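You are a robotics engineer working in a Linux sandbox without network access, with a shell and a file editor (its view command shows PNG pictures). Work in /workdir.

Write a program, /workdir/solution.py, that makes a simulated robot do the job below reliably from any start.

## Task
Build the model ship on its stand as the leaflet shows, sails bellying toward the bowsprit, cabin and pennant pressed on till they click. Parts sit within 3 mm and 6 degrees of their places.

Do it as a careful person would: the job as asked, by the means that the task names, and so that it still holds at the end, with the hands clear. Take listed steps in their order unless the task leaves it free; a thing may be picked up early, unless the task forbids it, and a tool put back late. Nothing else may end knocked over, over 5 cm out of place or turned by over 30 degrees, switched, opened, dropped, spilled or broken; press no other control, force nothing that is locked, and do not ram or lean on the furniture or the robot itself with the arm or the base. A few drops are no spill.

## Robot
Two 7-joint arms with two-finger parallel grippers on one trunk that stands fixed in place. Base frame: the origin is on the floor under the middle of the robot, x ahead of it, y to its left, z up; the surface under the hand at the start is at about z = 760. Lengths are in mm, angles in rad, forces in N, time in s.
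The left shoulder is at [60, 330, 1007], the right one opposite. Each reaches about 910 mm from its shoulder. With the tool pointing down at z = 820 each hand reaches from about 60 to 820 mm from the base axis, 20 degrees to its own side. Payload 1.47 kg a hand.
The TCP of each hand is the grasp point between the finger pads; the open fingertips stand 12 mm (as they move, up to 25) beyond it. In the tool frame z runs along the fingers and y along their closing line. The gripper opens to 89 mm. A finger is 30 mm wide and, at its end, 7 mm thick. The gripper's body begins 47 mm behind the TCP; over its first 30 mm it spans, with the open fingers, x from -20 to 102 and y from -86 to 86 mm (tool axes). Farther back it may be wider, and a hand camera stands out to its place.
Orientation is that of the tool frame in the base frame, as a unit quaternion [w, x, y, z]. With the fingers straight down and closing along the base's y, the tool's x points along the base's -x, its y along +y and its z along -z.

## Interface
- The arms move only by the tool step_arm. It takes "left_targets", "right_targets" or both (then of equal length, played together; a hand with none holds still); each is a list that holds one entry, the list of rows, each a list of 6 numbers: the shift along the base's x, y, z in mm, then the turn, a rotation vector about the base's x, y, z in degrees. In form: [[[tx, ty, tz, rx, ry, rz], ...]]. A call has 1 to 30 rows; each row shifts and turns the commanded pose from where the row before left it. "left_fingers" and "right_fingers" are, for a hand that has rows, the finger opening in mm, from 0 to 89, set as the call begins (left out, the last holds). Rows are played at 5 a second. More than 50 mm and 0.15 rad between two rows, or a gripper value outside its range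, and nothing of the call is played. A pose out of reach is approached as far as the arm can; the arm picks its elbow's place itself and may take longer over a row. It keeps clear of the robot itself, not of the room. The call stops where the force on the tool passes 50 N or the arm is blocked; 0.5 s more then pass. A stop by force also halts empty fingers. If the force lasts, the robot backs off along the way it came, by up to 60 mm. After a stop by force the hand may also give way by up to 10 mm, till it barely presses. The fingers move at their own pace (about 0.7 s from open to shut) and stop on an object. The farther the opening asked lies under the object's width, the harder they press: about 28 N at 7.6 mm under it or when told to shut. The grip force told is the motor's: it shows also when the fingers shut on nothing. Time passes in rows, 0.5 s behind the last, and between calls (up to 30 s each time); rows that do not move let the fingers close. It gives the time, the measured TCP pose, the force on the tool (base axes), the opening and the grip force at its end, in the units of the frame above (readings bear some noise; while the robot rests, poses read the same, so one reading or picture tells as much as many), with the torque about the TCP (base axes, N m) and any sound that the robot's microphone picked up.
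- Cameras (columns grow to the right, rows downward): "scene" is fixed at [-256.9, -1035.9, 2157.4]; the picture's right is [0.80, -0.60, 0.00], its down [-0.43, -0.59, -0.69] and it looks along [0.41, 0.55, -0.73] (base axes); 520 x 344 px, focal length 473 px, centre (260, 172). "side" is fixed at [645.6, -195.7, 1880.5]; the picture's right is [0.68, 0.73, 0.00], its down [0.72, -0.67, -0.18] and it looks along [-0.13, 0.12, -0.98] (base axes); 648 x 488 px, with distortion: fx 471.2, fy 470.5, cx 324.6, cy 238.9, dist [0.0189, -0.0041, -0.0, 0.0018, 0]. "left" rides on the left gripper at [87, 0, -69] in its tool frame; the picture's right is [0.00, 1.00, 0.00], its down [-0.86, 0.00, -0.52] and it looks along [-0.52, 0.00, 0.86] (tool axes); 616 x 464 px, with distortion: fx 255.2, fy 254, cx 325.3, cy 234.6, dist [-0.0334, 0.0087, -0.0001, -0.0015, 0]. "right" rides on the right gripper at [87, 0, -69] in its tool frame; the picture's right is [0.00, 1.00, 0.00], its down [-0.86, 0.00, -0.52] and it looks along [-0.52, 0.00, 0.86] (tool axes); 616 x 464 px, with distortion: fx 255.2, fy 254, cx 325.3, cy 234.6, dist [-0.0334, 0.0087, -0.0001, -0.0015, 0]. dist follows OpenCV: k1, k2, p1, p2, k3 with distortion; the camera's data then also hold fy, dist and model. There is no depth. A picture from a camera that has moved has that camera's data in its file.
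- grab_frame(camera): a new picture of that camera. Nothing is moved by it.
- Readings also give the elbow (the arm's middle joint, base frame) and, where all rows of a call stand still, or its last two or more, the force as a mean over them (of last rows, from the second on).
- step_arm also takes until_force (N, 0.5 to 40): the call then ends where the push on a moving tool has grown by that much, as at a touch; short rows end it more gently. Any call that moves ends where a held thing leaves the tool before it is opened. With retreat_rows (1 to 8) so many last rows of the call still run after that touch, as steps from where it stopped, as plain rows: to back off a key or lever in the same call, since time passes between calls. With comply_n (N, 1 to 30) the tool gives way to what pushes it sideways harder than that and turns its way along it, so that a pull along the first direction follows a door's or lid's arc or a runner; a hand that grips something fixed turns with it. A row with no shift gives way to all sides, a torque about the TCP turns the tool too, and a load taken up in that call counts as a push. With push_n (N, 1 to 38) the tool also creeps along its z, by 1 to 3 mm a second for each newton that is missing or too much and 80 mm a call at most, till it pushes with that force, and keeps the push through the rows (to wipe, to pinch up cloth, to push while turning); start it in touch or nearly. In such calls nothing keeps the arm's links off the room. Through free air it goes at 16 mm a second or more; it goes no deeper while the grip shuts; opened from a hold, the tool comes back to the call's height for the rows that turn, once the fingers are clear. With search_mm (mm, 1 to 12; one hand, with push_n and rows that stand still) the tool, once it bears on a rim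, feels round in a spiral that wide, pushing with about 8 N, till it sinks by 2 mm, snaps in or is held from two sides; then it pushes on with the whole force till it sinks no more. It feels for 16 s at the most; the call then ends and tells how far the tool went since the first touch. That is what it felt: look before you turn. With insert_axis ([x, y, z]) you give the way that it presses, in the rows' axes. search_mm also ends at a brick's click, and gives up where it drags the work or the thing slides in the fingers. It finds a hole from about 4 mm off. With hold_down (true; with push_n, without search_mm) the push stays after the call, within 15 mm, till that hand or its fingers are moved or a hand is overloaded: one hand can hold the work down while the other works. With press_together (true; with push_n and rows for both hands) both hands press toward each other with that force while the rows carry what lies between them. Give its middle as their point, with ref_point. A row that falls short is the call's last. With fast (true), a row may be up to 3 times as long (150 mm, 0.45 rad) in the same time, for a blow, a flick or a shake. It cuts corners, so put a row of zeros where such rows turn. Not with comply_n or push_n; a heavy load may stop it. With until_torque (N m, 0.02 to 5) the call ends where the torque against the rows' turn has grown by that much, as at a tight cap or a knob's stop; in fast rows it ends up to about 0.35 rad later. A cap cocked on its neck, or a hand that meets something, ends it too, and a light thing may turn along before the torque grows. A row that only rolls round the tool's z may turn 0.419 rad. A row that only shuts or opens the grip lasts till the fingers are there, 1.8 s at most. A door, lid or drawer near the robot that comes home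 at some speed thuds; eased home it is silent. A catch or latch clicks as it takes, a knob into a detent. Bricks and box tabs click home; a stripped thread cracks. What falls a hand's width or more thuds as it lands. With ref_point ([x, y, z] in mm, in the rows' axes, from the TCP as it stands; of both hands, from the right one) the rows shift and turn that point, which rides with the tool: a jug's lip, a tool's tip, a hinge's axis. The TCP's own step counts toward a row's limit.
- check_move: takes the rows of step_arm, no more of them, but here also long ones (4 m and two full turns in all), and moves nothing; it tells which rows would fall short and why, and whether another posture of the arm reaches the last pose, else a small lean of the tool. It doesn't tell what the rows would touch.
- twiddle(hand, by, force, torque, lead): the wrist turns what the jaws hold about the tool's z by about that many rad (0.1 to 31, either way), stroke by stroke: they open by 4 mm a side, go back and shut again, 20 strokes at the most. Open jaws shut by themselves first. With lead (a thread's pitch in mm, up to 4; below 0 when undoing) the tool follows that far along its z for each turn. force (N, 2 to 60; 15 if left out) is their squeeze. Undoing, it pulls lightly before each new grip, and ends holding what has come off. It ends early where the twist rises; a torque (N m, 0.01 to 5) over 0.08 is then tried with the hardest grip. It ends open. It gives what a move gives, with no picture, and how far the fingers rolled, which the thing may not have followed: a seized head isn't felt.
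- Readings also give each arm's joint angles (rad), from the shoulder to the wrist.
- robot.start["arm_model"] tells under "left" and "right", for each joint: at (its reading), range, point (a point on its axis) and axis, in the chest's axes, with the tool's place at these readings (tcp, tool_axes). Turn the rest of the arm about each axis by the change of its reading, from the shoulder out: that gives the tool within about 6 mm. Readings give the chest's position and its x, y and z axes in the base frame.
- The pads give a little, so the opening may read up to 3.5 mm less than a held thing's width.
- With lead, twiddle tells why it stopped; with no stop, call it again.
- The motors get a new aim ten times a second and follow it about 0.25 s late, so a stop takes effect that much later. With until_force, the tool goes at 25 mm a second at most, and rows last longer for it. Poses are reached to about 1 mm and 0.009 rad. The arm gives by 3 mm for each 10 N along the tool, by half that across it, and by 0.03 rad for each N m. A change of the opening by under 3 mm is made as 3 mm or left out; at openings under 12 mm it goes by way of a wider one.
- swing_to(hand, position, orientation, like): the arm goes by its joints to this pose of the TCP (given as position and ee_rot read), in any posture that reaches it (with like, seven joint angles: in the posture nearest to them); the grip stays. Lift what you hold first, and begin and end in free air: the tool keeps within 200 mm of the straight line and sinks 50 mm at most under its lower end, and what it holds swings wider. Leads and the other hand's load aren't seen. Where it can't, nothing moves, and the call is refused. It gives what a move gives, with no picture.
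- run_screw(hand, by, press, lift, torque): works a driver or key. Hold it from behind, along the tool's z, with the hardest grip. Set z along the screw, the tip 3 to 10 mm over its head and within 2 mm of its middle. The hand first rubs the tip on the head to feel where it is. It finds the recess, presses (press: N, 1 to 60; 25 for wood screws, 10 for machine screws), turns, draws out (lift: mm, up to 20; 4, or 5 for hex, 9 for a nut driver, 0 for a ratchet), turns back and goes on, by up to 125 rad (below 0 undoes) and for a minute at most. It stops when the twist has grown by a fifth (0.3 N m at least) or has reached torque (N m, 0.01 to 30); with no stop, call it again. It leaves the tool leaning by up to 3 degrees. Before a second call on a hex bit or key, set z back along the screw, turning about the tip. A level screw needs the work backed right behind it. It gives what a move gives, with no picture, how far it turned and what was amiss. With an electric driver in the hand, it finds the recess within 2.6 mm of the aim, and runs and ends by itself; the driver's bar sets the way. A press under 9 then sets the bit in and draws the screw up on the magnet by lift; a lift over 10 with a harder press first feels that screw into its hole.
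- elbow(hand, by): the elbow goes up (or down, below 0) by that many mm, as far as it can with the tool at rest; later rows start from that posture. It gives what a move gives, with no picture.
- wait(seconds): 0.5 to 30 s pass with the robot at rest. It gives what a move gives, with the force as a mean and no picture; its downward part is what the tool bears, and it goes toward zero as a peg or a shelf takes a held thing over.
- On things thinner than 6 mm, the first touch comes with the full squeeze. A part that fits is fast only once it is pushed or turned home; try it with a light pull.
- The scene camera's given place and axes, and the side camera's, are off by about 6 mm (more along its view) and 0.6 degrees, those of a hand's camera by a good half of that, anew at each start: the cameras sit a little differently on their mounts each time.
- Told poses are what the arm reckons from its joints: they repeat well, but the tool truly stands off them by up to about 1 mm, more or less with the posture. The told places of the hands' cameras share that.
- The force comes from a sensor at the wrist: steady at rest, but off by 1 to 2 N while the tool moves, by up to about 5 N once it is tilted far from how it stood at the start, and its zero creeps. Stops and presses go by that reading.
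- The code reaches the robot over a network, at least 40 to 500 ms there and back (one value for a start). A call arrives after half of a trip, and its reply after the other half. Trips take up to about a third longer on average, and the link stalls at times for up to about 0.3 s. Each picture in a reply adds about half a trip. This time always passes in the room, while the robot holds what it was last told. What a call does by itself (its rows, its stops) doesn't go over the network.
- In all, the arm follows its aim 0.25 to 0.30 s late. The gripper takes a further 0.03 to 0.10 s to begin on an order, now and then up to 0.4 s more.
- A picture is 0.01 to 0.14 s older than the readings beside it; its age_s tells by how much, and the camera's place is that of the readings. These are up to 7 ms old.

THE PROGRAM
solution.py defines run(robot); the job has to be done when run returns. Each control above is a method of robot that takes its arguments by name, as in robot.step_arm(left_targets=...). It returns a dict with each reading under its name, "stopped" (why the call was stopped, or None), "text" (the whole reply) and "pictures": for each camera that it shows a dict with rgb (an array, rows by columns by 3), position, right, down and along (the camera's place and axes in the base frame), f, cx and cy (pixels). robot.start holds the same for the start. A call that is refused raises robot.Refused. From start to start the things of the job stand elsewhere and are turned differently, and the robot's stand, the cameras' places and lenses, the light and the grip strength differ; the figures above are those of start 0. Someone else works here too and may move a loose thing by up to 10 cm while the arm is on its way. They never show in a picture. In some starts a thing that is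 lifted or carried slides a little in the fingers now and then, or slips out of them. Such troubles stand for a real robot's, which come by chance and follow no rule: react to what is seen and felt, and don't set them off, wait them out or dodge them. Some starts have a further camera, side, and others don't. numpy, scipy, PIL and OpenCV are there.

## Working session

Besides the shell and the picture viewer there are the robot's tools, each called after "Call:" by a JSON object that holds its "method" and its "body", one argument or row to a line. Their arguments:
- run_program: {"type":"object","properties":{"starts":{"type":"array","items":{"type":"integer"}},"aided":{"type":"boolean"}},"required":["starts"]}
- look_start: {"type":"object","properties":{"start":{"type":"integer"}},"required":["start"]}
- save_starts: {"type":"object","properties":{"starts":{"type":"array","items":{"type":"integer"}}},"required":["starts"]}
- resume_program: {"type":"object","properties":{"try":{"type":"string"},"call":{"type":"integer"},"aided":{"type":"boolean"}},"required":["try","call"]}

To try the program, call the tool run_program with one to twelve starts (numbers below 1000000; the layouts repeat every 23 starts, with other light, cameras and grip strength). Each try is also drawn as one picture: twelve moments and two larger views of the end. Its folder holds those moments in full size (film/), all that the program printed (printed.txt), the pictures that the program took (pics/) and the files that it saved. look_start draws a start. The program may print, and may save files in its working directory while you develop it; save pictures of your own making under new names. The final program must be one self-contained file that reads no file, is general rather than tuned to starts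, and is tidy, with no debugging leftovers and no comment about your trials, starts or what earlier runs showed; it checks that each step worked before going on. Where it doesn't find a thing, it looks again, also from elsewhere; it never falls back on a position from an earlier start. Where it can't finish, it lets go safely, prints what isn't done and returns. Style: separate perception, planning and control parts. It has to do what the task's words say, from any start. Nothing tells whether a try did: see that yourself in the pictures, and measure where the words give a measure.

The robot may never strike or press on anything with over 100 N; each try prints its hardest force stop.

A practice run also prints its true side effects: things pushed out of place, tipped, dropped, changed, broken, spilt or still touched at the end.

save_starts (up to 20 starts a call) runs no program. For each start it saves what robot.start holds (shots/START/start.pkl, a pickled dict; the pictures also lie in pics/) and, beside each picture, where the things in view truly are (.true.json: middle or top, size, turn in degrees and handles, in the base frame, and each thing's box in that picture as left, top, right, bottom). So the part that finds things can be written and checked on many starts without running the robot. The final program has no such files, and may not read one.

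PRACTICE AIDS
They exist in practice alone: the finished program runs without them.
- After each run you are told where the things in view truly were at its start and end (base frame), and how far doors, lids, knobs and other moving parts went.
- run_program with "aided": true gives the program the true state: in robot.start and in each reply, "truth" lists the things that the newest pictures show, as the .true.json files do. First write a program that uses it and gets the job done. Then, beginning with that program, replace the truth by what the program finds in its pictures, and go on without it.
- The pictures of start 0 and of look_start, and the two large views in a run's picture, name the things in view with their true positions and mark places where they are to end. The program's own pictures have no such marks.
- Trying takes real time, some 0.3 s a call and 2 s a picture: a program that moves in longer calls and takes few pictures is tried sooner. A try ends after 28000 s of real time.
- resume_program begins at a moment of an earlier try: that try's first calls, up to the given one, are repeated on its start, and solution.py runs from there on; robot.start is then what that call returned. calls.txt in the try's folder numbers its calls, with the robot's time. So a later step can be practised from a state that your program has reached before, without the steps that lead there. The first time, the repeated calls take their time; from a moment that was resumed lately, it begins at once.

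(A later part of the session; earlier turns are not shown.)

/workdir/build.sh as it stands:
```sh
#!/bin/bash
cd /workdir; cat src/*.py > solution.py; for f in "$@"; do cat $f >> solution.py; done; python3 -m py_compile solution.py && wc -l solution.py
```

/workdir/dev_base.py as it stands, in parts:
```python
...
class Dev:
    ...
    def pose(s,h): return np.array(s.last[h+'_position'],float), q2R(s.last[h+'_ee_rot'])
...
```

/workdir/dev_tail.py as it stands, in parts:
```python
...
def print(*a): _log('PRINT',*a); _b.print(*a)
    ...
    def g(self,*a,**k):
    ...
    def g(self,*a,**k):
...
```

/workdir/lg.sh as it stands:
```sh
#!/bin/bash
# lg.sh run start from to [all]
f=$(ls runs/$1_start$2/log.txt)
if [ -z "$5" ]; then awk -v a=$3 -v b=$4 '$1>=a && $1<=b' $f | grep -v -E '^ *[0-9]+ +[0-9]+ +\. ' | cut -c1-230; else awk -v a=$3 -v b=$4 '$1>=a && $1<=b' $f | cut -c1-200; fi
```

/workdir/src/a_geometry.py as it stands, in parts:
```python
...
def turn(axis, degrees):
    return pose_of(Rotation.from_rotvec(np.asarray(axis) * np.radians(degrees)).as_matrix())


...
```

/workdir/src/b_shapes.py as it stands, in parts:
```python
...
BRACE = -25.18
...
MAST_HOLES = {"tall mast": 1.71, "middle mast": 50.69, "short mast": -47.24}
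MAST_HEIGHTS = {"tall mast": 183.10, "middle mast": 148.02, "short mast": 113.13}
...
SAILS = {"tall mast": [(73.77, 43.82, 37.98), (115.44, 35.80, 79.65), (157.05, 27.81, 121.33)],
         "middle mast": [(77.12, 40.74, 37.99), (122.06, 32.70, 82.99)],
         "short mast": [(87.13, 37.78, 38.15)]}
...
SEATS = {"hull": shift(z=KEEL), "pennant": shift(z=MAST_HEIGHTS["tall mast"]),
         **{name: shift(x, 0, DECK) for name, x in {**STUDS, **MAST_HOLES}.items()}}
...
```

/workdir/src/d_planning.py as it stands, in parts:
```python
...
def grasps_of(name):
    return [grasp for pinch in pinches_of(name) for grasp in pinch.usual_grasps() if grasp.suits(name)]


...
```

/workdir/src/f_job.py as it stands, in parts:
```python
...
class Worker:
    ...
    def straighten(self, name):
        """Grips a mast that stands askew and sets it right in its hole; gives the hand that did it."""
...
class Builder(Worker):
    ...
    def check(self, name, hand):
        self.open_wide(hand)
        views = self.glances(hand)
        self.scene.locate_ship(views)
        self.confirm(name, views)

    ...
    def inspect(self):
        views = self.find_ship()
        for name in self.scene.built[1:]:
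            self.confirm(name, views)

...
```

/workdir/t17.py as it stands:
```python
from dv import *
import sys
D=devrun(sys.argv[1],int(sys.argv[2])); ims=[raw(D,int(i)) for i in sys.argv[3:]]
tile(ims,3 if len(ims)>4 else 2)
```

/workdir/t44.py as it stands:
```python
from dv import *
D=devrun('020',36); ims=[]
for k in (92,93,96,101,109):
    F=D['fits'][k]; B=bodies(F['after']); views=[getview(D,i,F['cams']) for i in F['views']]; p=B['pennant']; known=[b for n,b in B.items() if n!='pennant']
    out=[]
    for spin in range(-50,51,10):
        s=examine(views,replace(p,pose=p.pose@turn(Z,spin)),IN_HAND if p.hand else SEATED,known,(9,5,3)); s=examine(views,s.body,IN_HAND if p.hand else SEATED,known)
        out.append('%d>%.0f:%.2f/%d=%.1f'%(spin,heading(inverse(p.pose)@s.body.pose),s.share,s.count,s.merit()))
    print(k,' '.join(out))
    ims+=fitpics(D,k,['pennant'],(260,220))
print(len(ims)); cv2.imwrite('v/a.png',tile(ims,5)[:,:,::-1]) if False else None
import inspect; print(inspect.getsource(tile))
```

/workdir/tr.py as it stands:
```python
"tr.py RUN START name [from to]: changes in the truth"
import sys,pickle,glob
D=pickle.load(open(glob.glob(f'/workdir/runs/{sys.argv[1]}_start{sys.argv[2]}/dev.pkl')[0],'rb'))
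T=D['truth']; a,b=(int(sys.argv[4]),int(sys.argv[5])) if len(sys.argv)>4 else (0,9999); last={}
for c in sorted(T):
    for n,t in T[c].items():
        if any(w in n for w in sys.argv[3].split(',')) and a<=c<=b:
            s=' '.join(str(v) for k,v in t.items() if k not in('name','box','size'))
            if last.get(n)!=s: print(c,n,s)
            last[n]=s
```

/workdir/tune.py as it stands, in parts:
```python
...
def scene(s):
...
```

```bash
cd /workdir && export OMP_NUM_THREADS=1 OPENBLAS_NUM_THREADS=1; sed -i '/^print(len(ims))/d;/^import inspect/d' t44.py; echo 'tile(ims,5)' >> t44.py; python3 t44.py >/dev/null; sed -n 1,204p src/c_vision.py
```

```text
# ======================================================================================
# Perception
# ======================================================================================

# For each colour: a dim and a bright shade of it, and how far its two colour ratios stray.
PALETTE = {"white": ((153, 151, 151), (235, 240, 242), (0.07, 0.09)),
           "wood": ((128, 106, 71), (207, 187, 141), (0.05, 0.06)),
           "cloth": ((9, 40, 91), (18, 73, 151), (0.15, 0.07)),
           "oak": ((120, 80, 35), (200, 155, 80), (0.06, 0.10)),
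           "brown": ((46, 24, 15), (103, 69, 55), (0.12, 0.13)),
           "red": ((130, 22, 16), (215, 54, 49), (0.21, 0.11)),
           "navy": ((15, 13, 21), (42, 46, 84), (0.10, 0.19)),
           "black": ((5, 2, 1), (38, 36, 35), (0.14, 0.10)),
           "yellow": ((119, 77, 13), (223, 187, 52), (0.09, 0.24)),
           "brass": ((93, 56, 5), (175, 133, 34), (0.08, 0.21)),
           "cream": ((120, 103, 78), (215, 208, 184), (0.07, 0.09))}
COLOURS = list(PALETTE)
UNKNOWN = len(COLOURS)


def tone(rgb):
    """Brightness and two colour ratios, as logarithms, with the camera's soft highlights undone."""
    rgb = np.minimum(np.asarray(rgb, np.float32), 255)
    red, green, blue = np.moveaxis(np.log((rgb + 12) / np.sqrt(275 - rgb)), -1, 0)
    return np.stack([(red + green + blue) / 3, red - green, blue - green], -1)


DIM, BRIGHT = (tone([entry[k] for entry in PALETTE.values()]) for k in (0, 1))
RATIO_STRAY = np.array([entry[2] for entry in PALETTE.values()], np.float32)


def unlikeness(rgb, codes):
    """How many usual strays (squared) shades are off the colours with these codes."""
    off, half = tone(rgb) - (DIM + BRIGHT)[codes] / 2, (BRIGHT - DIM)[codes] / 2
    level = off[..., :1] / half[..., :1]
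    ratios = (off - level.clip(-1.5, 1.5) * half)[..., 1:] / RATIO_STRAY[codes]
    return level[..., 0] ** 2 + (ratios ** 2).sum(-1)


def colour_codes(shape):
    return np.array([COLOURS.index(piece.colour) for piece in shape.pieces])


class Camera:
    """A hand's camera, with what has been learnt about its seat and its colour cast."""

    def __init__(self, hand, picture, tool):
        self.hand, self.focal = hand, picture["f"]
        self.centre, self.size = np.array([picture["cx"], picture["cy"]]), picture["rgb"].shape[1::-1]
        lens, plain = (np.array([[self.focal, 0, picture["cx"]], [0, fy, picture["cy"]], [0, 0, 1]])
                       for fy in (picture.get("fy", self.focal), self.focal))
        self.maps = cv2.initUndistortRectifyMap(lens, np.array(picture.get("dist", [0.0] * 5)), None, plain,
                                                self.size, cv2.CV_32FC1)
        axes = Rotation.from_matrix(np.c_[picture["right"], picture["down"], picture["along"]]).as_matrix()
        self.seat = inverse(tool) @ pose_of(axes, picture["position"])
        self.error = np.zeros(6)
        self.gain = np.ones(3)

    def balance(self, views):
        """Sets the colour gain so that cloth and boards get their usual colours."""
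        spots = box(np.arange(430, 760, 12), np.arange(-600, 600, 12), (TABLE,))
        shades = []
        for view in views:
            pixels = view.pixels(carry(inverse(view.eye()), spots))
            shades.append(view.sample(pixels[None, view.covers(pixels, 20)])[0])
        shades = np.vstack(shades)[:, None]
        ground = [COLOURS.index(colour) for colour in ("cloth", "wood", "white")]
        for step in (0.1, 0.03, 0.01):
            gains = self.gain * np.exp(step * box(range(-3, 4), (0,), range(-3, 4)))
            likeness = [np.log(((1 + unlikeness(shades * gain, ground) / 8) ** -4).sum(1) + 0.01).sum() for gain in gains]
            self.gain = gains[np.argmax(likeness)]


class View:
    """A picture without distortion, and where both hands were when it was taken."""

    def __init__(self, camera, rgb, tools, openings):
        self.camera, self.hand, self.tools, self.openings = camera, camera.hand, tools, openings
        self.focal, self.centre, self.size = camera.focal, camera.centre, camera.size
        self.image = cv2.remap(np.asarray(rgb, np.float32), *camera.maps, cv2.INTER_CUBIC,
                               borderMode=cv2.BORDER_REPLICATE).clip(0, 255)
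        self.stray = np.zeros(6)

    def tool(self, hand):
        """A tool's pose; the camera's own one with the arm's stray from its reading."""
        return self.tools[hand] @ motion(self.stray) if hand == self.hand else self.tools[hand]

    def eye(self):
        return self.tool(self.hand) @ self.camera.seat @ motion(self.camera.error)

    def pixels(self, points):
        """Where points of the camera's frame show."""
        return self.centre + self.focal * points[..., :2] / np.maximum(points[..., 2:], 1)

    def rays(self, pixels):
        return np.c_[(pixels - self.centre) / self.focal, np.ones(len(pixels))]

    def covers(self, pixels, margin):
        return ((pixels > margin) & (pixels < np.array(self.size) - 1 - margin)).all(-1)

    def sample(self, pixels):
        return cv2.remap(self.image, pixels.astype(np.float32), None, cv2.INTER_LINEAR,
                         borderMode=cv2.BORDER_REPLICATE)


@dataclass(eq=False)
class Body:
    """A thing at a pose: in the room, or in the tool frame of the hand that holds it."""
    shape: Shape
    pose: np.ndarray
    hand: str = None

    def seen_from(self, view):
        return inverse(view.eye()) @ (view.tool(self.hand) @ self.pose if self.hand else self.pose)


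def first_hits(view, bodies, pixels):
    """Depth, body and piece that the rays through these pixels meet first."""
    rays = view.rays(pixels)
    depth = np.full(len(rays), np.inf)
    owner, piece = np.full(len(rays), -1), np.zeros(len(rays), int)
    for index, body in enumerate(bodies):
        eye = inverse(body.seen_from(view))
        reach, hit = body.shape.cast(eye[:3, 3], rays @ eye[:3, :3].T)
        nearer = reach < depth
        depth[nearer], owner[nearer], piece[nearer] = reach[nearer], index, hit[nearer]
    return depth, owner, piece


class Outline:
    """The colour borders that a body should show in a view, and the borders found near them."""

    def __init__(self, view, body, others, spacing=3.0):
        self.view, self.body = view, body
        seen = body.seen_from(view)
        points, normals, pieces = body.shape.outline(inverse(seen)[:3, 3], spacing / view.focal)
        near = carry(seen, points)
        normals = unit((normals @ seen[:3, :3].T)[:, :2])
        pixels = view.pixels(near)
        keep = (near[:, 2] > 20) & view.covers(pixels, 4)
        points, normals, pieces, pixels, depth = (a[keep] for a in (points, normals, pieces, pixels, near[:, 2]))
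        bodies = [body] + others
        hits = first_hits(view, bodies, np.vstack([pixels + side * normals for side in (-0.3, 1.2, -2.5)]))
        depths, owners, hit_pieces = (a.reshape(3, -1) for a in hits)
        beyond, exact = np.full(len(points), UNKNOWN), np.zeros(len(points), bool)
        for index, other in enumerate(bodies):
            here = owners[1] == index
            beyond[here] = colour_codes(other.shape)[hit_pieces[1, here]]
            exact[here] = other.shape.exact[hit_pieces[1, here]] == 1
        inside = colour_codes(body.shape)[pieces]
        hidden = ((depths < depth - 3) & (owners != 0))[1:].any(0)
        keep = (owners[0] == 0) & (hit_pieces[0] == pieces) & (beyond != inside) & ~hidden
        self.points, self.normals, self.pieces, self.inside, self.beyond = (
            a[keep] for a in (points, normals, pieces, inside, np.where(exact, beyond, UNKNOWN)))
        self.targets = pixels[keep]
        self.trust = np.zeros(keep.sum())

    def match(self, span):
        """Looks across each border point, up to span pixels, for the border that suits best."""
        view = self.view
        if not len(self.points):
            return
        pixels = view.pixels(carry(self.body.seen_from(view), self.points))
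        steps = np.arange(-span - 2, span + 2.1, 0.5)
        line = pixels[:, None] + steps[:, None] * self.normals[:, None]
        along = (self.normals[:, ::-1] * (-1, 1))[:, None]
        rgb = sum(view.sample(line + side * along) for side in (-1, 0, 1)) * view.camera.gain / 3
        rise = np.linalg.norm(rgb[:, 2:] - rgb[:, :-2], axis=-1)[:, 2:-2]
        before, slope, after = rise[:, :-2], rise[:, 1:-1], rise[:, 2:]
        inner, outer = rgb[:, 1:-7], rgb[:, 7:-1]
        contrast = np.linalg.norm(inner - outer, axis=-1) / (np.linalg.norm(inner + outer, axis=-1) / 2 + 40)
        shades = (1, 2.5) if self.body.hand else (1,)
        own, own_outer = (np.min([unlikeness(side * shade, self.inside[:, None]) + shade - 1 for shade in shades], 0)
                          for side in (inner, outer))
        beyond = np.minimum(self.beyond, UNKNOWN - 1)[:, None]
        other = np.where(self.beyond[:, None] < UNKNOWN, unlikeness(outer, beyond), 0)
        suits = (1 + own / 25) ** -2 * (1 + other / 40) ** -1 / (1 + np.exp(np.clip((own - own_outer) / 3 - 1, -9, 9)))
        score = (slope > before) * (slope >= after) * suits * contrast ** 2 / (contrast ** 2 + 0.12 ** 2)
        rows = np.arange(len(score))
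        best = (score * np.exp(-(steps[4:-4] / span) ** 2)).argmax(1)
        bend = np.maximum((2 * slope - before - after)[rows, best], 1e-6)
        offset = steps[4:-4][best] + np.clip(0.25 * (after - before)[rows, best] / bend, -0.25, 0.25)
        self.targets = pixels + offset[:, None] * self.normals
        self.trust = score[rows, best]

    def misses(self):
        """How far the found borders are from the model's (pixels), the points as the camera sees them,
        and how a point's move changes its miss."""
        near = carry(self.body.seen_from(self.view), self.points)
        miss = ((self.targets - self.view.pixels(near)) * self.normals).sum(1)
        pull = np.c_[self.normals, -(self.normals * near[:, :2]).sum(1) / near[:, 2]] * self.view.focal / near[:, 2:]
        return miss, near, pull

    def agreement(self):
        """For each border point, from 0 to 1: whether the picture shows it where the model has it."""
        return np.minimum(2 * self.trust, 1) * np.exp(-(self.misses()[0] / 1.5) ** 2)


def leverage(points, pull, frame, pivot=(0, 0, 0)):
    """How the misses change with a motion in a frame, about a pivot of that frame."""
    return np.c_[pull @ frame[:3, :3], np.cross(points - carry(frame, pivot), pull) @ frame[:3, :3]]
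```

View /workdir/v/a.png

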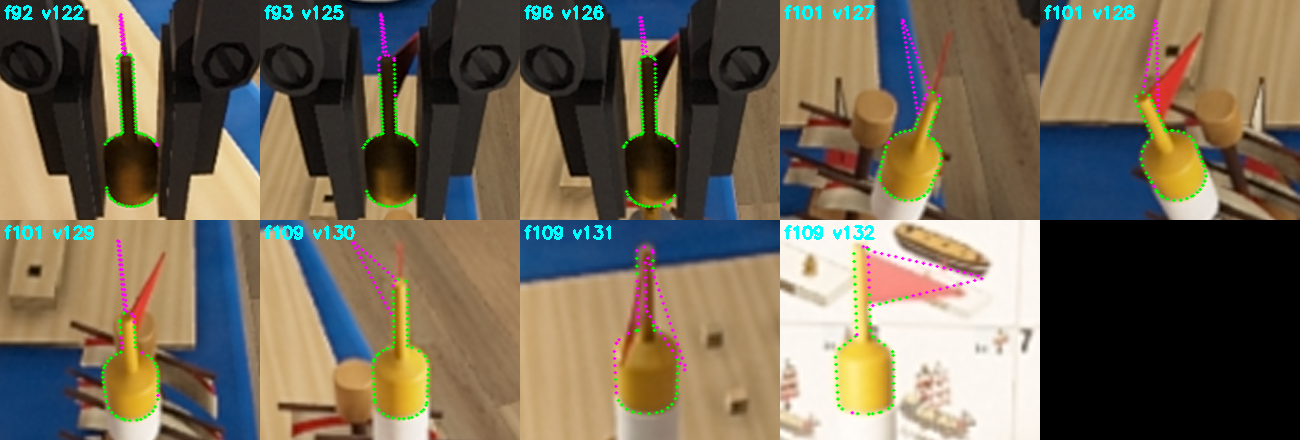

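```bash
cd /workdir && cat > hook.py <<'E'
def _hook(b):
    p=b.scene.parts['pennant']; p.pose=p.pose@turn(Z,-25)
    h=b.straighten('pennant'); b.check('pennant',h); raise SystemExit('done')
E
python3 mkres.py 020 36 663 hook.py
```

```text
2633 solution.py
inspect
```

Call:
{"method": "resume_program", "body": {
  "try": "020_start36",
  "call": 663,
  "aided": true
}}

```text
start 36: the program ran to its end; ended at 1103 s after 18 calls; force stops 0; side effects: none; picture: runs/021_start36/film.png
truly, at the start (base frame, mm): ship stand middle [659.0, 14.0, 784.0], turned -173.0 degrees; ship hull middle [675.0, 360.0, 796.0], turned -90.0 degrees; short mast middle [545.0, -114.0, 779.0], turned -138.0 degrees; tall mast middle [689.0, -8.0, 798.0], turned 89.0 degrees; middle mast middle [713.0, -262.0, 778.0], turned 126.0 degrees; bowsprit middle [488.0, 455.0, 799.0], turned 123.0 degrees; stern cabin middle [565.0, 501.0, 782.0], turned 113.0 degrees; pennant cap middle [578.0, 306.0, 789.0], turned 65.0 degrees; ship parts board middle [605.0, -248.0, 774.0], turned -93.0 degrees
truly, at the end (base frame, mm): ship stand middle [538.0, 93.0, 784.0], turned -90.0 degrees; ship hull middle [538.0, 94.0, 823.0], turned -91.0 degrees; short mast middle [535.0, 134.0, 888.0], turned -92.0 degrees; tall mast middle [530.0, 77.0, 928.0], turned -91.0 degrees; middle mast middle [533.0, 35.0, 905.0], turned -91.0 degrees; bowsprit middle [537.0, -24.0, 870.0], turned -91.0 degrees; stern cabin middle [539.0, 188.0, 853.0], turned 90.0 degrees; pennant cap middle [602.0, 180.0, 777.0], turned -94.0 degrees; side plate middle [580.0, -690.0, 770.0], turned -90.0 degrees; ship parts board middle [605.0, -248.0, 774.0], turned -93.0 degrees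; leaflet middle [880.0, 30.0, 893.0], turned -90.0 degrees
    ~~~~~^^^
  File "solution.py", line 2633, in _hook
    h=b.straighten('pennant'); b.check('pennant',h); raise SystemExit('done')
  File "solution.py", line 2599, in g
    try: return f(self,*a,**k)
                ~^^^^^^^^^^^^^
  File "solution.py", line 2274, in straighten
    self.grip(name, hand, grasp, self.scene.parts[name].pose @ grasp.pose)
    ~~~~~~~~~^^^^^^^^^^^^^^^^^^^^^^^^^^^^^^^^^^^^^^^^^^^^^^^^^^^^^^^^^^^^^
  File "solution.py", line 2174, in grip
    raise Setback(f"the fingers did not get hold of the {name}")
<run_path>.Setback: the fingers did not get hold of the pennant
```

```bash
cd /workdir && ./lg.sh 021 36 676 720 all | grep -v review_mast | cut -c1-170; python3 tr.py 021 36 pennant,tall | tail -22
```

```text
676  1091  . step_ L [ 538.6   92.4 1115.7] F [ 0.1  0.1 -1. ] w 26.5 {'left_fingers': 26.8}   
677  1092  . step_ L [ 527.1   72.4 1115.7] F [ 0.3  0.2 -0.7] w 26.5    
678  1098  . step_ L [ 529.6   77.6 1050.5] F [ 0.2  0.  -0.9] w 26.5 {'until_force': 4.0}   
679  1099  . step_ L [ 529.6   77.7 1050.5] F [ 0.1 -0.1 -0.8] w 6.0 {'left_fingers': 0.0}   
680  1100  . step_ L [ 529.6   77.6 1050.5] F [ 0.2  0.  -0.8] w 26.8 {'left_fingers': 26.8}   
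681  1102  . step_ L [ 526.8   73.6 1115.2] F [ 0.  -0.1 -0.8] w 26.8    
681  1102  RAISED the fingers did not get hold of the pennant ['straighten', 'grip']
681  1102 Traceback (most recent call last):
681  1102 cpu 15 MB 281
664 tall mast [530.0, 77.0, 928.0] -91.0 5 [820.0, 1036.0]
664 pennant cap [602.0, 180.0, 777.0] -94.0 90 [758.0, 796.0]
```

```bash
cd /workdir && grep -n ' INSPECT' runs/020_start30/log.txt; c=$(grep ' INSPECT' runs/020_start30/log.txt | tail -1 | awk '{print $1}'); cat > hook.py <<'E'
def _hook(b):
    b.inspect()
    SEATS['pennant']=SEATS['pennant']@turn(Z,22)
    h=b.straighten('pennant'); b.check('pennant',h); raise SystemExit('done')
E
python3 mkres.py 020 30 $c hook.py; echo $c; ./lg.sh 020 34 0 330 | grep -v review_mast | cut -c1-190 | sed -n '/TAKE middle/,$p' | head -70
```

```text
509:560   984 INSPECT
2634 solution.py
inspect
560
267   473   TAKE middle mast <right w8 at[-18.   3.  20.] z[ 1.  -0.2  0. ] y[0.2 1.  0. ] c3.4>
283   502    FIT44 sight v[55,56,57]  q0 0.74 best 0.74/1623 n1 middle mast [ 0.2  1.3  0.2  0.2  0.3 -0.1] 
283   502    FIT45 sight v[55,56,57]  q0 0.80 best 0.80/1180 n1 tall mast [-0.   1.6 -0.3  0.1  0.1  0. ] 
283   502    FIT46 sight v[55,56,57]  q0 0.82 best 0.82/585 n1 short mast [-0.1  1.4 -0.3  0.1  0.1  0.2] 
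290   516    FIT47 track v[58] True q0 0.30 best 0.75/211 n9 middle mast [ 3.   0.4  0.4 -3.6 -1.9  0.2] 
290   516   fetching middle mast 2s
290   516   handover middle mast 3s
290   516   fetching middle mast 4s
290   516   fetching middle mast 3s
290   516   fetching middle mast 2s
290   516   layby middle mast 15s
290   516   SET_DOWN middle mast <right w8 at[-17.   4.  23.] z[ 1.  -0.2 -0. ] y[ 0.2  1.  -0. ] c3.1> [ 796. -479.  788.] h-14
296   540    FIT48 track v[59] False q0 0.61 best 0.64/218 n9 middle mast [ 1.  -0.  -1.3 -0.6  0.4 -0. ] 
298   546    RELEASE middle mast
311   562    FIT49 sight v[60,61,62]  q0 0.05 best 0.25/933 n259 middle mast [ -93.6   -7.3    9.9   85.9  -15.  -135. ] 34s
311   562    RAISED the middle mast is not where it was put ['set_down']
311   562 PRINT Setback: the middle mast is not where it was put.
311   562 RECOVER
312   594 PUT_ON tall mast
312   594  TAKE tall mast <right w7 at[-19.   9.  94.] z[ 0.9 -0.4  0. ] y[0.4 0.9 0. ] c3.6>
325   613   FIT50 sight v[63,64,65]  q0 0.78 best 0.78/2773 n1 tall mast [ 1.2 -1.2  0.6 -0.2 -0.2 -0.1] 
330   625   RAISED the fingers did not get hold of the tall mast ['take', 'grip']
330   625 PRINT Setback: the fingers did not get hold of the tall mast.
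330   625 RECOVER
```

Call:
{"method": "resume_program", "body": {
  "try": "020_start30",
  "call": 560,
  "aided": true
}}

```text
start 30: the program ran to its end; ended at 1081 s after 44 calls; force stops 0; side effects: none; picture: runs/022_start30/film.png
truly, at the start (base frame, mm): ship stand middle [561.0, -98.0, 784.0], turned -79.0 degrees; ship hull middle [625.0, 210.0, 796.0], turned -90.0 degrees; short mast middle [493.0, -454.0, 779.0], turned 143.0 degrees; tall mast middle [459.0, -336.0, 777.0], turned 58.0 degrees; middle mast middle [563.0, -664.0, 771.0], turned 23.0 degrees; bowsprit middle [456.0, 95.0, 799.0], turned 67.0 degrees; stern cabin middle [486.0, 372.0, 779.0], turned 160.0 degrees; pennant cap middle [529.0, 201.0, 789.0], turned 76.0 degrees; ship parts board middle [565.0, 205.0, 771.0], turned -90.0 degrees; ship parts board middle [555.0, -450.0, 774.0], turned -93.0 degrees; striped menu card middle [794.0, 256.0, 802.0], turned -55.0 degrees
truly, at the end (base frame, mm): ship stand middle [569.0, -93.0, 784.0], turned -89.0 degrees; ship hull middle [569.0, -93.0, 823.0], turned -88.0 degrees; short mast middle [564.0, -52.0, 888.0], turned -88.0 degrees; tall mast middle [566.0, -103.0, 928.0], turned -82.0 degrees; middle mast middle [567.0, -151.0, 905.0], turned -89.0 degrees; bowsprit middle [573.0, -209.0, 870.0], turned -88.0 degrees; stern cabin middle [566.0, 1.0, 853.0], turned -87.0 degrees; pennant cap middle [570.0, -105.0, 1043.0], turned -84.0 degrees; leaflet middle [830.0, -120.0, 893.0], turned -90.0 degrees; side plate middle [530.0, 640.0, 770.0], turned -90.0 degrees
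on.py", line 2610, in run
    try: _run(robot)
         ~~~~^^^^^^^
  File "solution.py", line 2629, in _run
    b.survey=lambda: _hook(b); b.build()
                               ~~~~~~~^^
  File "solution.py", line 2509, in build
    self.survey()
    ~~~~~~~~~~~^^
  File "solution.py", line 2629, in <lambda>
    b.survey=lambda: _hook(b); b.build()
                     ~~~~~^^^
  File "solution.py", line 2634, in _hook
    h=b.straighten('pennant'); b.check('pennant',h); raise SystemExit('done')
                                                     ^^^^^^^^^^^^^^^^^^^^^^^^
SystemExit: done
```

```bash
cd /workdir && ./lg.sh 022 30 585 720 all | grep -v review_mast | cut -c1-170 | head -20; python3 tr.py 022 30 pennant,tall | tail -12;  ./lg.sh 020 34 325 330 all; ./lg.sh 020 34 330 700 | grep -E 'TAKE|RAISED|FIND|ASIDE|sight' | cut -c1-180; python3 tr.py 020 34 middle 280 312
```

```text
585  1048  . step_ R [ 569.8  -94.6 1113.3] F [ 0.  -0.3  0.7] w 26.4 {'right_fingers': 26.8}   
586  1049  . step_ R [ 569.7  -94.8 1114.6] F [-0.1 -0.5  0.7] w 26.4    
587  1055  . step_ R [ 569.7  -94.9 1049. ] F [ 0.1 -0.6  0.9] w 26.4 {'until_force': 4.0}   
588  1056  . step_ R [ 569.9  -94.8 1049.5] F [ 0.  -0.4  1.9] w 14.7 {'right_fingers': 0.0}   
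589  1063  . step_ R [ 569.7  -94.5 1049.7] F [1.3 1.2 2.5] w 15.2 {'until_force': 6.0}   
590  1065  . step_ R [ 570.   -94.2 1049.8] F [1.3 1.9 2.2] w 15.7 {'until_force': 6.0}   
591  1067  . step_ R [ 570.4  -94.2 1049.6] F [ 1.4 -0.1  1.6] w 15.7 {'until_force': 3.0}  4 (right hand): TOUCH; the commanded pose now lies on t 
592  1068  . step_ R [ 570.6  -94.6 1049.7] F [0.7 1.1 0.6] w 15.7    
593  1069  . step_ R [ 569.9  -95.  1049.9] F [ 0.3 -0.7  0.6] w 26.4 {'right_fingers': 26.8}   
594  1071  . step_ R [ 569.2  -96.  1114.2] F [ 0.2 -0.4  0.5] w 26.4    
595  1072 . step_ R [ 569.3  -96.1 1114.4] F [ 0.2 -0.4  0.6] w 88.8 {'right_fingers': 89.0}   
596  1074 . step_ R [ 543.3 -127.5 1113.8] F [ 0.1 -0.5  0.3] w 88.8    
599  1077 . step_ R [ 593.8  -65.7 1115.8] F [-0.3 -0.6  0.8] w 88.8    
602  1080 . step_ R [ 569.1  -97.2 1113.7] F [-0.1 -0.4  0.5] w 88.8    
604  1081 FIT17 locate_ship v[6,7,8] True q0 0.60 best 0.62/327 n8 stand [-1.4  0.1 -0.2  0.1  0.2  1.5] 20s
604  1081 FIT18 measure v[6,7,8]  q0.34/189 q0.66/646 pennant [-0.5  0.2 -0.2  0.7 -0.5  0.3] tall mast [-0.1  0.  -0.3 -0.   0.  -0.1] stand [ 0.1  0.1 -0.   0.  -0.  -0
604  1081 JUDGE pennant True off seat [-0.3 -0.4  0.2  0.8  0.4  0.4]
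604  1081 Traceback (most recent call last):
604  1081 cpu 52 MB 289
588 pennant cap [570.0, -105.0, 1043.0] -89.0 0 [1023.0, 1063.0]
589 tall mast [568.0, -103.0, 928.0] -75.0 0 [823.0, 1033.0]
589 pennant cap [573.0, -105.0, 1043.0] -76.0 0 [1023.0, 1063.0]
590 tall mast [569.0, -103.0, 928.0] -74.0 0 [823.0, 1033.0]
590 pennant cap [574.0, -104.0, 1043.0] -74.0 1 [1023.0, 1064.0]
591 tall mast [569.0, -103.0, 928.0] -74.0 0 [823.0, 1034.0]
591 pennant cap [574.0, -104.0, 1043.0] -75.0 1 [1023.0, 1064.0]
592 pennant cap [574.0, -105.0, 1043.0] -75.0 1 [1023.0, 1064.0]
593 tall mast [567.0, -103.0, 928.0] -84.0 0 [823.0, 1033.0]
593 pennant cap [571.0, -106.0, 1043.0] -86.0 0 [1023.0, 1063.0]
594 tall mast [566.0, -103.0, 928.0] -82.0 0 [823.0, 1033.0]
594 pennant cap [570.0, -105.0, 1043.0] -84.0 0 [1023.0, 1063.0]
325   613   FIT50 sight v[63,64,65]  q0 0.78 best 0.78/2773 n1 tall mast [ 1.2 -1.2  0.6 -0.2 -0.2 -0.1] 
326   616   . step_ R [ 554.6 -404.   871.2] F [-0.4  0.3 -0.7] w 21.1 {'right_fingers': 21.2}   
327   616   . step_ R [ 555.7 -405.   870.9] F [-0.1  0.1 -0.5] w 21.1    
328   622   . step_ R [ 557.6 -417.9  818.9] F [-0.2  0.1  0.8] w 21.1 {'until_force': 4.0}  24 (right hand): TOUCH; the commanded pose now lies on  
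329   623   . step_ R [ 557.7 -417.8  818.9] F [-0.6  0.3  0.6] w 21.1 {'right_fingers': 21.2}   
330   625   . step_ R [ 554.1 -403.6  882.5] F [-0.5 -0.1 -0.8] w 21.1    
330   625   RAISED the fingers did not get hold of the tall mast ['take', 'grip']
330   625 PRINT Setback: the fingers did not get hold of the tall mast.
330   625 RECOVER
330   625   RAISED the fingers did not get hold of the tall mast ['take', 'grip']
331   627  TAKE tall mast <right w7 at[-19.   9.  53.] z[ 0.9 -0.4  0. ] y[0.4 0.9 0. ] c3.6>
343   643   FIT51 sight v[66,67,68]  q0 0.75 best 0.75/2429 n1 tall mast [ 0.3 -4.8 -0.6 -0.   0.2 -1.3] 
348   655   RAISED the fingers did not get hold of the tall mast ['take', 'grip']
349   656  TAKE tall mast <right w8 at[-6. 16. 20.] z[ 0.3 -0.9  0. ] y[0.9 0.3 0. ] c3.7>
362   680   FIT52 sight v[69,70,71]  q0 0.67 best 0.67/1771 n1 tall mast [-0.1 -1.8  0.5  0.   0.1 -0.9] 
367   691   RAISED the fingers did not get hold of the tall mast ['take', 'grip']
368   692  TAKE tall mast <right w8 at[-13.  11.  20.] z[ 0.8 -0.6  0. ] y[0.6 0.8 0. ] c3.8>
380   714   FIT53 sight v[72,73,74]  q0 0.70 best 0.70/2112 n1 tall mast [-0.4  2.1 -0.7 -0.   0.   0.8] 
385   725   RAISED the fingers did not get hold of the tall mast ['take', 'grip']
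386   726  TAKE tall mast <right w7 at[-19.   9.  53.] z[ 0.9 -0.4  0. ] y[-0.4 -0.9 -0. ] c4.1>
399   752   FIT54 sight v[75,76,77]  q0 0.83 best 0.83/2677 n1 tall mast [-1.   0.3  0.4  0.2 -0.2 -0. ] 
410   786  TAKE tall mast <left w16 at[ -2.  -3. 188.] z[ 0.1  0.2 -1. ] y[ 0.9 -0.5 -0. ] c0.4>
466   890  TAKE short mast <right w8 at[-6. 17. 20.] z[ 0.3 -0.9  0. ] y[0.9 0.3 0. ] c3.4>
479   907   FIT66 sight v[90,91,92]  q0 0.79 best 0.79/983 n1 short mast [-0.4 -0.2  0.1  0.3 -0.  -0. ] 
484   920   RAISED the fingers did not get hold of the short mast ['take', 'grip']
485   922  TAKE short mast <right w8 at[-6. 18. 20.] z[ 0.3 -0.9  0. ] y[-0.9 -0.3 -0. ] c3.6>
498   947   FIT67 sight v[93,94,95]  q0 0.81 best 0.81/1082 n1 short mast [ 2.1 -0.5 -0.3  0.1 -0.3 -0.8] 
503   959   RAISED the fingers did not get hold of the short mast ['take', 'grip']
504   961  TAKE short mast <right w7 at[-19.   9.  66.] z[ 0.9 -0.4  0. ] y[-0.4 -0.9 -0. ] c4.1>
517   985   FIT68 sight v[96,97,98]  q0 0.76 best 0.76/1099 n1 short mast [ 2.   0.3  1.1  0.3  0.3 -2.5] 
527  1008  TAKE short mast <left w16 at[ -3.  -2. 118.] z[ 0.2  0.1 -1. ] y[-0.5  0.9  0. ] c0.3>
579  1099 FIND middle mast
594  1127  FIT80 sight v[110,111,112]  q0 0.16 best 0.26/530 n178 middle mast ('[ 934. -472.  848.] h-44', 116) 12s
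594  1127  FIT81 sight v[]  q0 0.00 best 0.00/0 n27 middle mast [0. 0. 0. 0. 0. 0.] 
645  1219  FIT82 sight v[110,111,112,113,114,115,116,117,118,119,120,121,122,123,124,125,126]  q0 0.12 best 0.65/2633 n8 middle mast ('[ 790. -307.  780.] h-144', 91) 4s
647  1235  TAKE middle mast <right w8 at[-13.  11.  20.] z[ 0.8 -0.6  0. ] y[-0.6 -0.8 -0. ] c3.9>
660  1253   FIT83 sight v[127,128,129]  q0 0.75 best 0.75/1996 n1 middle mast [-0.6  0.3  0.3 -0.  -0.2  0. ] 
665  1266   RAISED the fingers did not get hold of the middle mast ['take', 'grip']
280 middle mast [610.0, -348.0, 779.0] 16.0 90 [751.0, 808.0]
287 middle mast [610.0, -346.0, 780.0] 10.0 88 [746.0, 814.0]
288 middle mast [611.0, -345.0, 825.0] 10.0 88 [791.0, 859.0]
291 middle mast [604.0, -348.0, 831.0] 10.0 88 [797.0, 866.0]
292 middle mast [718.0, -438.0, 834.0] -2.0 89 [799.0, 869.0]
293 middle mast [779.0, -544.0, 817.0] -14.0 90 [781.0, 852.0]
294 middle mast [781.0, -544.0, 807.0] -14.0 90 [772.0, 843.0]
297 middle mast [781.0, -545.0, 791.0] -15.0 89 [756.0, 827.0]
298 middle mast [781.0, -545.0, 779.0] -15.0 89 [744.0, 815.0]
300 middle mast [780.0, -545.0, 779.0] -15.0 89 [742.0, 816.0]
301 middle mast [762.0, -542.0, 839.0] -15.0 89 [805.0, 872.0]
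302 middle mast [728.0, -534.0, 844.0] -15.0 89 [811.0, 878.0]
303 middle mast [689.0, -524.0, 837.0] -15.0 89 [804.0, 870.0]
304 middle mast [690.0, -525.0, 837.0] -15.0 89 [804.0, 870.0]
306 middle mast [737.0, -495.0, 845.0] -15.0 89 [812.0, 878.0]
307 middle mast [737.0, -494.0, 846.0] -15.0 89 [813.0, 879.0]
309 middle mast [728.0, -534.0, 845.0] -15.0 89 [812.0, 878.0]
```

```bash
cd /workdir && export OMP_NUM_THREADS=1 OPENBLAS_NUM_THREADS=1; python3 tr.py 020 34 middle 312 700 | awk 'NR%4==1' | tail -12; for c in 346 365 383 482 501 663; do ./lg.sh 020 34 $c $((c+1)) all | cut -c1-140; done; for s in 27 29 30 39; do grep -A14 'INSERT pennant' runs/020_start$s/log.txt | grep -E 'until|snap' | cut -c1-150; done; cat > t45.py <<'E'
from lib import *
print(BRACE,SAILS,MAST_HEIGHTS)
for n in MAST_HOLES:
    print(n,sorted({(round(g.width,1),round(g.cost,1),int(round(np.degrees(np.arctan2(g.pose[1,2],g.pose[0,2]))-BRACE))) for g in grasps_of(n) if g.width<8}))
E
python3 t45.py; sed -n 96,128p src/b_shapes.py;  python3 t17.py 020 34 57 58 59 62 92 129
```

```text
430 middle mast [769.0, -100.0, 860.0] 44.0 129 [774.0, 946.0]
434 middle mast [388.0, -606.0, 1104.0] -4.0 93 [1064.0, 1144.0]
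445 middle mast [387.0, -606.0, 1104.0] -3.0 94 [1064.0, 1143.0]
454 middle mast [387.0, -606.0, 1104.0] -3.0 94 [1064.0, 1143.0]
459 middle mast [387.0, -606.0, 1104.0] -3.0 94 [1064.0, 1143.0]
467 middle mast [386.0, -606.0, 1104.0] -3.0 94 [1065.0, 1144.0]
471 middle mast [795.0, -330.0, 877.0] 18.0 76 [825.0, 929.0]
477 middle mast [776.0, -364.0, 881.0] 18.0 76 [829.0, 933.0]
481 middle mast [795.0, -340.0, 864.0] 19.0 76 [813.0, 916.0]
486 middle mast [794.0, -334.0, 877.0] 34.0 76 [817.0, 937.0]
501 middle mast [752.0, -254.0, 771.0] -144.0 91 [730.0, 812.0]
665 middle mast [753.0, -253.0, 770.0] -142.0 90 [731.0, 809.0]
346   652   . step_ R [ 600.2 -428.7  823.4] F [-0.1 -0.5 -0.7] w 21.1 {'until_force': 4.0}  24 (right hand): TOUCH; the commanded pose now 
347   653   . step_ R [ 600.1 -428.8  823.6] F [-0.2 -0.4 -0.6] w 21.1 {'right_fingers': 21.2}   
365   688   . step_ R [ 626.3 -463.5  828.3] F [ 0.2  0.5 -0.9] w 21.6 {'until_force': 4.0}  19 (right hand): TOUCH; the commanded pose now 
366   689   . step_ R [ 626.7 -464.1  828.9] F [ 0.3  0.1 -1. ] w 21.6 {'right_fingers': 21.6}   
383   722   . step_ R [ 628.2 -441.7  832.1] F [-0.3 -0.1 -1. ] w 21.1 {'until_force': 4.0}  20 (right hand): TOUCH; the commanded pose now 
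384   723   . step_ R [ 628.1 -441.6  833. ] F [-0.1 -0.3 -0.6] w 21.1 {'right_fingers': 21.6}   
482   916   . step_ R [ 771.3 -316.3  807.7] F [-0.4 -0.3 -0.6] w 22.1 {'until_force': 4.0}  26 (right hand): TOUCH; the commanded pose now 
483   917   . step_ R [ 771.6 -316.4  808.2] F [-0.4 -0.2 -0.5] w 22.1 {'right_fingers': 21.6}   
501   956   . step_ R [ 771.3 -314.6  817.9] F [-0.4  0.1 -0.7] w 22.1 {'until_force': 4.0}  23 (right hand): TOUCH; the commanded pose now 
502   957   . step_ R [ 770.5 -313.8  818.3] F [-0.4  0.  -0.8] w 22.1 {'right_fingers': 21.6}   
663  1262   . step_ R [ 775.9 -289.4  800.1] F [ 0.2 -0.3  0. ] w 22.1 {'until_force': 4.0}  26 (right hand): TOUCH; the commanded pose now 
664  1264   . step_ R [ 776.  -289.4  800.2] F [ 0.  -0.3 -0.1] w 22.1 {'right_fingers': 21.6}   
601  1168   . step_ R [ 604.6  -23.8 1085.9] F [0.3 0.1 1.9] w 2.9 {'until_force': 4.0}  14 (right hand): TOUCH; the commanded pose now lies on  
604  1175   . step_ R [ 600.2  -23.1 1077.4] F [0.  0.2 2.1] w 2.9 {'until_force': 4.0}  22 (right hand): TOUCH; the commanded pose now lies on  
674  1124   . step_ R [ 554.1 -107.7 1079.1] F [-0.1  0.2  0.9] w 2.9 {'until_force': 4.0}  14 (right hand): TOUCH; the commanded pose now lies on  
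677  1130   . step_ R [ 549.7 -106.8 1071.8] F [-0.3 -0.3  2.6] w 2.9 {'until_force': 4.0}  21 (right hand): TOUCH; the commanded pose now lies on  
678  1133   . step_ R [ 549.8 -106.7 1071.2] F [-0.4 -0.2  2.7] w 2.9 {'until_force': 7.0}  11 (right hand): TOUCH; the commanded pose now lies on  
534   952   . step_ R [ 574.7  -93.6 1059.5] F [-0.3 -0.6  1.5] w 14.7 {'until_force': 4.0}  14 (right hand): TOUCH; the commanded pose now lies on  
537   959   . step_ R [ 569.6  -93.2 1050.7] F [-0.2 -1.1  1.4] w 14.7 {'until_force': 4.0}  22 (right hand): TOUCH; the commanded pose now lies on  
558   997   . step_ R [ 594.4   35.1 1048.8] F [-0.6  0.3  1.5] w 14.5 {'until_force': 4.0}  10 (right hand): TOUCH; the commanded pose now lies on  
561  1004   . step_ R [ 590.4   33.9 1040.3] F [-0.5  0.2  1.8] w 14.5 {'until_force': 4.0}  22 (right hand): TOUCH; the commanded pose now lies on  
570  1014  . step_ R [ 590.6   34.4 1039.4] F [-0.6 -0.4 12.2] w 14.8  {'heard': 'snap'}  
-25.18 {'tall mast': [(73.77, 43.82, 37.98), (115.44, 35.8, 79.65), (157.05, 27.81, 121.33)], 'middle mast': [(77.12, 40.74, 37.99), (122.06, 32.7, 82.99)], 'short mast': [(87.13, 37.78, 38.15)]} {'tall mast': 183.1, 'middle mast': 148.02, 'short mast': 113.13}
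tall mast [(7.2, 3.5, 0), (7.6, 0.0, -15), (7.6, 0.0, 0), (7.6, 0.0, 15), (7.6, 2.5, -105), (7.6, 2.5, -90), (7.6, 2.5, 90), (7.6, 2.5, 105)]
middle mast [(7.2, 3.5, 0), (7.6, 0.0, -15), (7.6, 0.0, 0), (7.6, 0.0, 15), (7.6, 2.5, -105), (7.6, 2.5, -90), (7.6, 2.5, 90), (7.6, 2.5, 105)]
short mast [(7.2, 3.5, 0), (7.6, 0.0, -15), (7.6, 0.0, 0), (7.6, 0.0, 15), (7.6, 2.5, -105), (7.6, 2.5, -90), (7.6, 2.5, 90), (7.6, 2.5, 105)]
def sail_pieces(top, half, foot):
    """A sail under its yard as flat patches: three across, and three down with the stripe between."""
    drops = (0, 0.38, 0.63, 1)
    pieces = []
    for band, column in itertools.product(range(3), range(3)):
        across, drop = box(np.linspace(-1, 1, 4)[column:column + 2], drops[band:band + 2]).T
        belly = 6.50 + 12.92 * (1 - 0.61 * across ** 2) * np.sin(2.47 * drop)
        width = across * (half - 4.32 + 6.48 * drop)
        height = top - 1.54 + drop * (foot + 4.08 * (1 - across ** 2) - top)
        patch = np.c_[belly, width, height]
        pieces.append(Piece("sail", "red" if band == 1 else "cream", np.vstack([patch, patch + 0.3 * X]), 0.3))
    return pieces


def mast_shape(name):
    top, knob, collar = MAST_HEIGHTS[name], 8.00, 12.05
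    knob_profile = [(top - 22.12, 3.90), (top - 17.95, knob), (top - 1, knob), (top, knob - 0.8)]
    pieces = [Piece("peg", "oak", post(5.05, 0, -16.85, 2.15)),
              Piece("collar", "brown", lathe([(0, collar), (2.82, collar), (5.34, 5)])),
              Piece("shaft", "brown", lathe([(5, 3.82), (top - 21, 3.16)])),
              Piece("knob", "white" if name == "tall mast" else "oak", lathe(knob_profile))]
    if name == "tall mast":
        pin, tip = 2.85, top + 9.89
        pieces.append(Piece("pin", "brass", lathe([(top, pin), (tip - 1.5, pin), (tip, pin - 1)], sides=12)))
    rigging = []
    for height, half, foot in SAILS[name]:
        yard = rod(-half * Y, half * Y, 1.59) + (5.71, 0, height)
        rigging += [Piece("yard", "brown", yard)] + sail_pieces(height, half, foot)
    for piece in rigging:
        piece.points = carry(turn(Z, BRACE), piece.points)
    return Shape(pieces + rigging)
```

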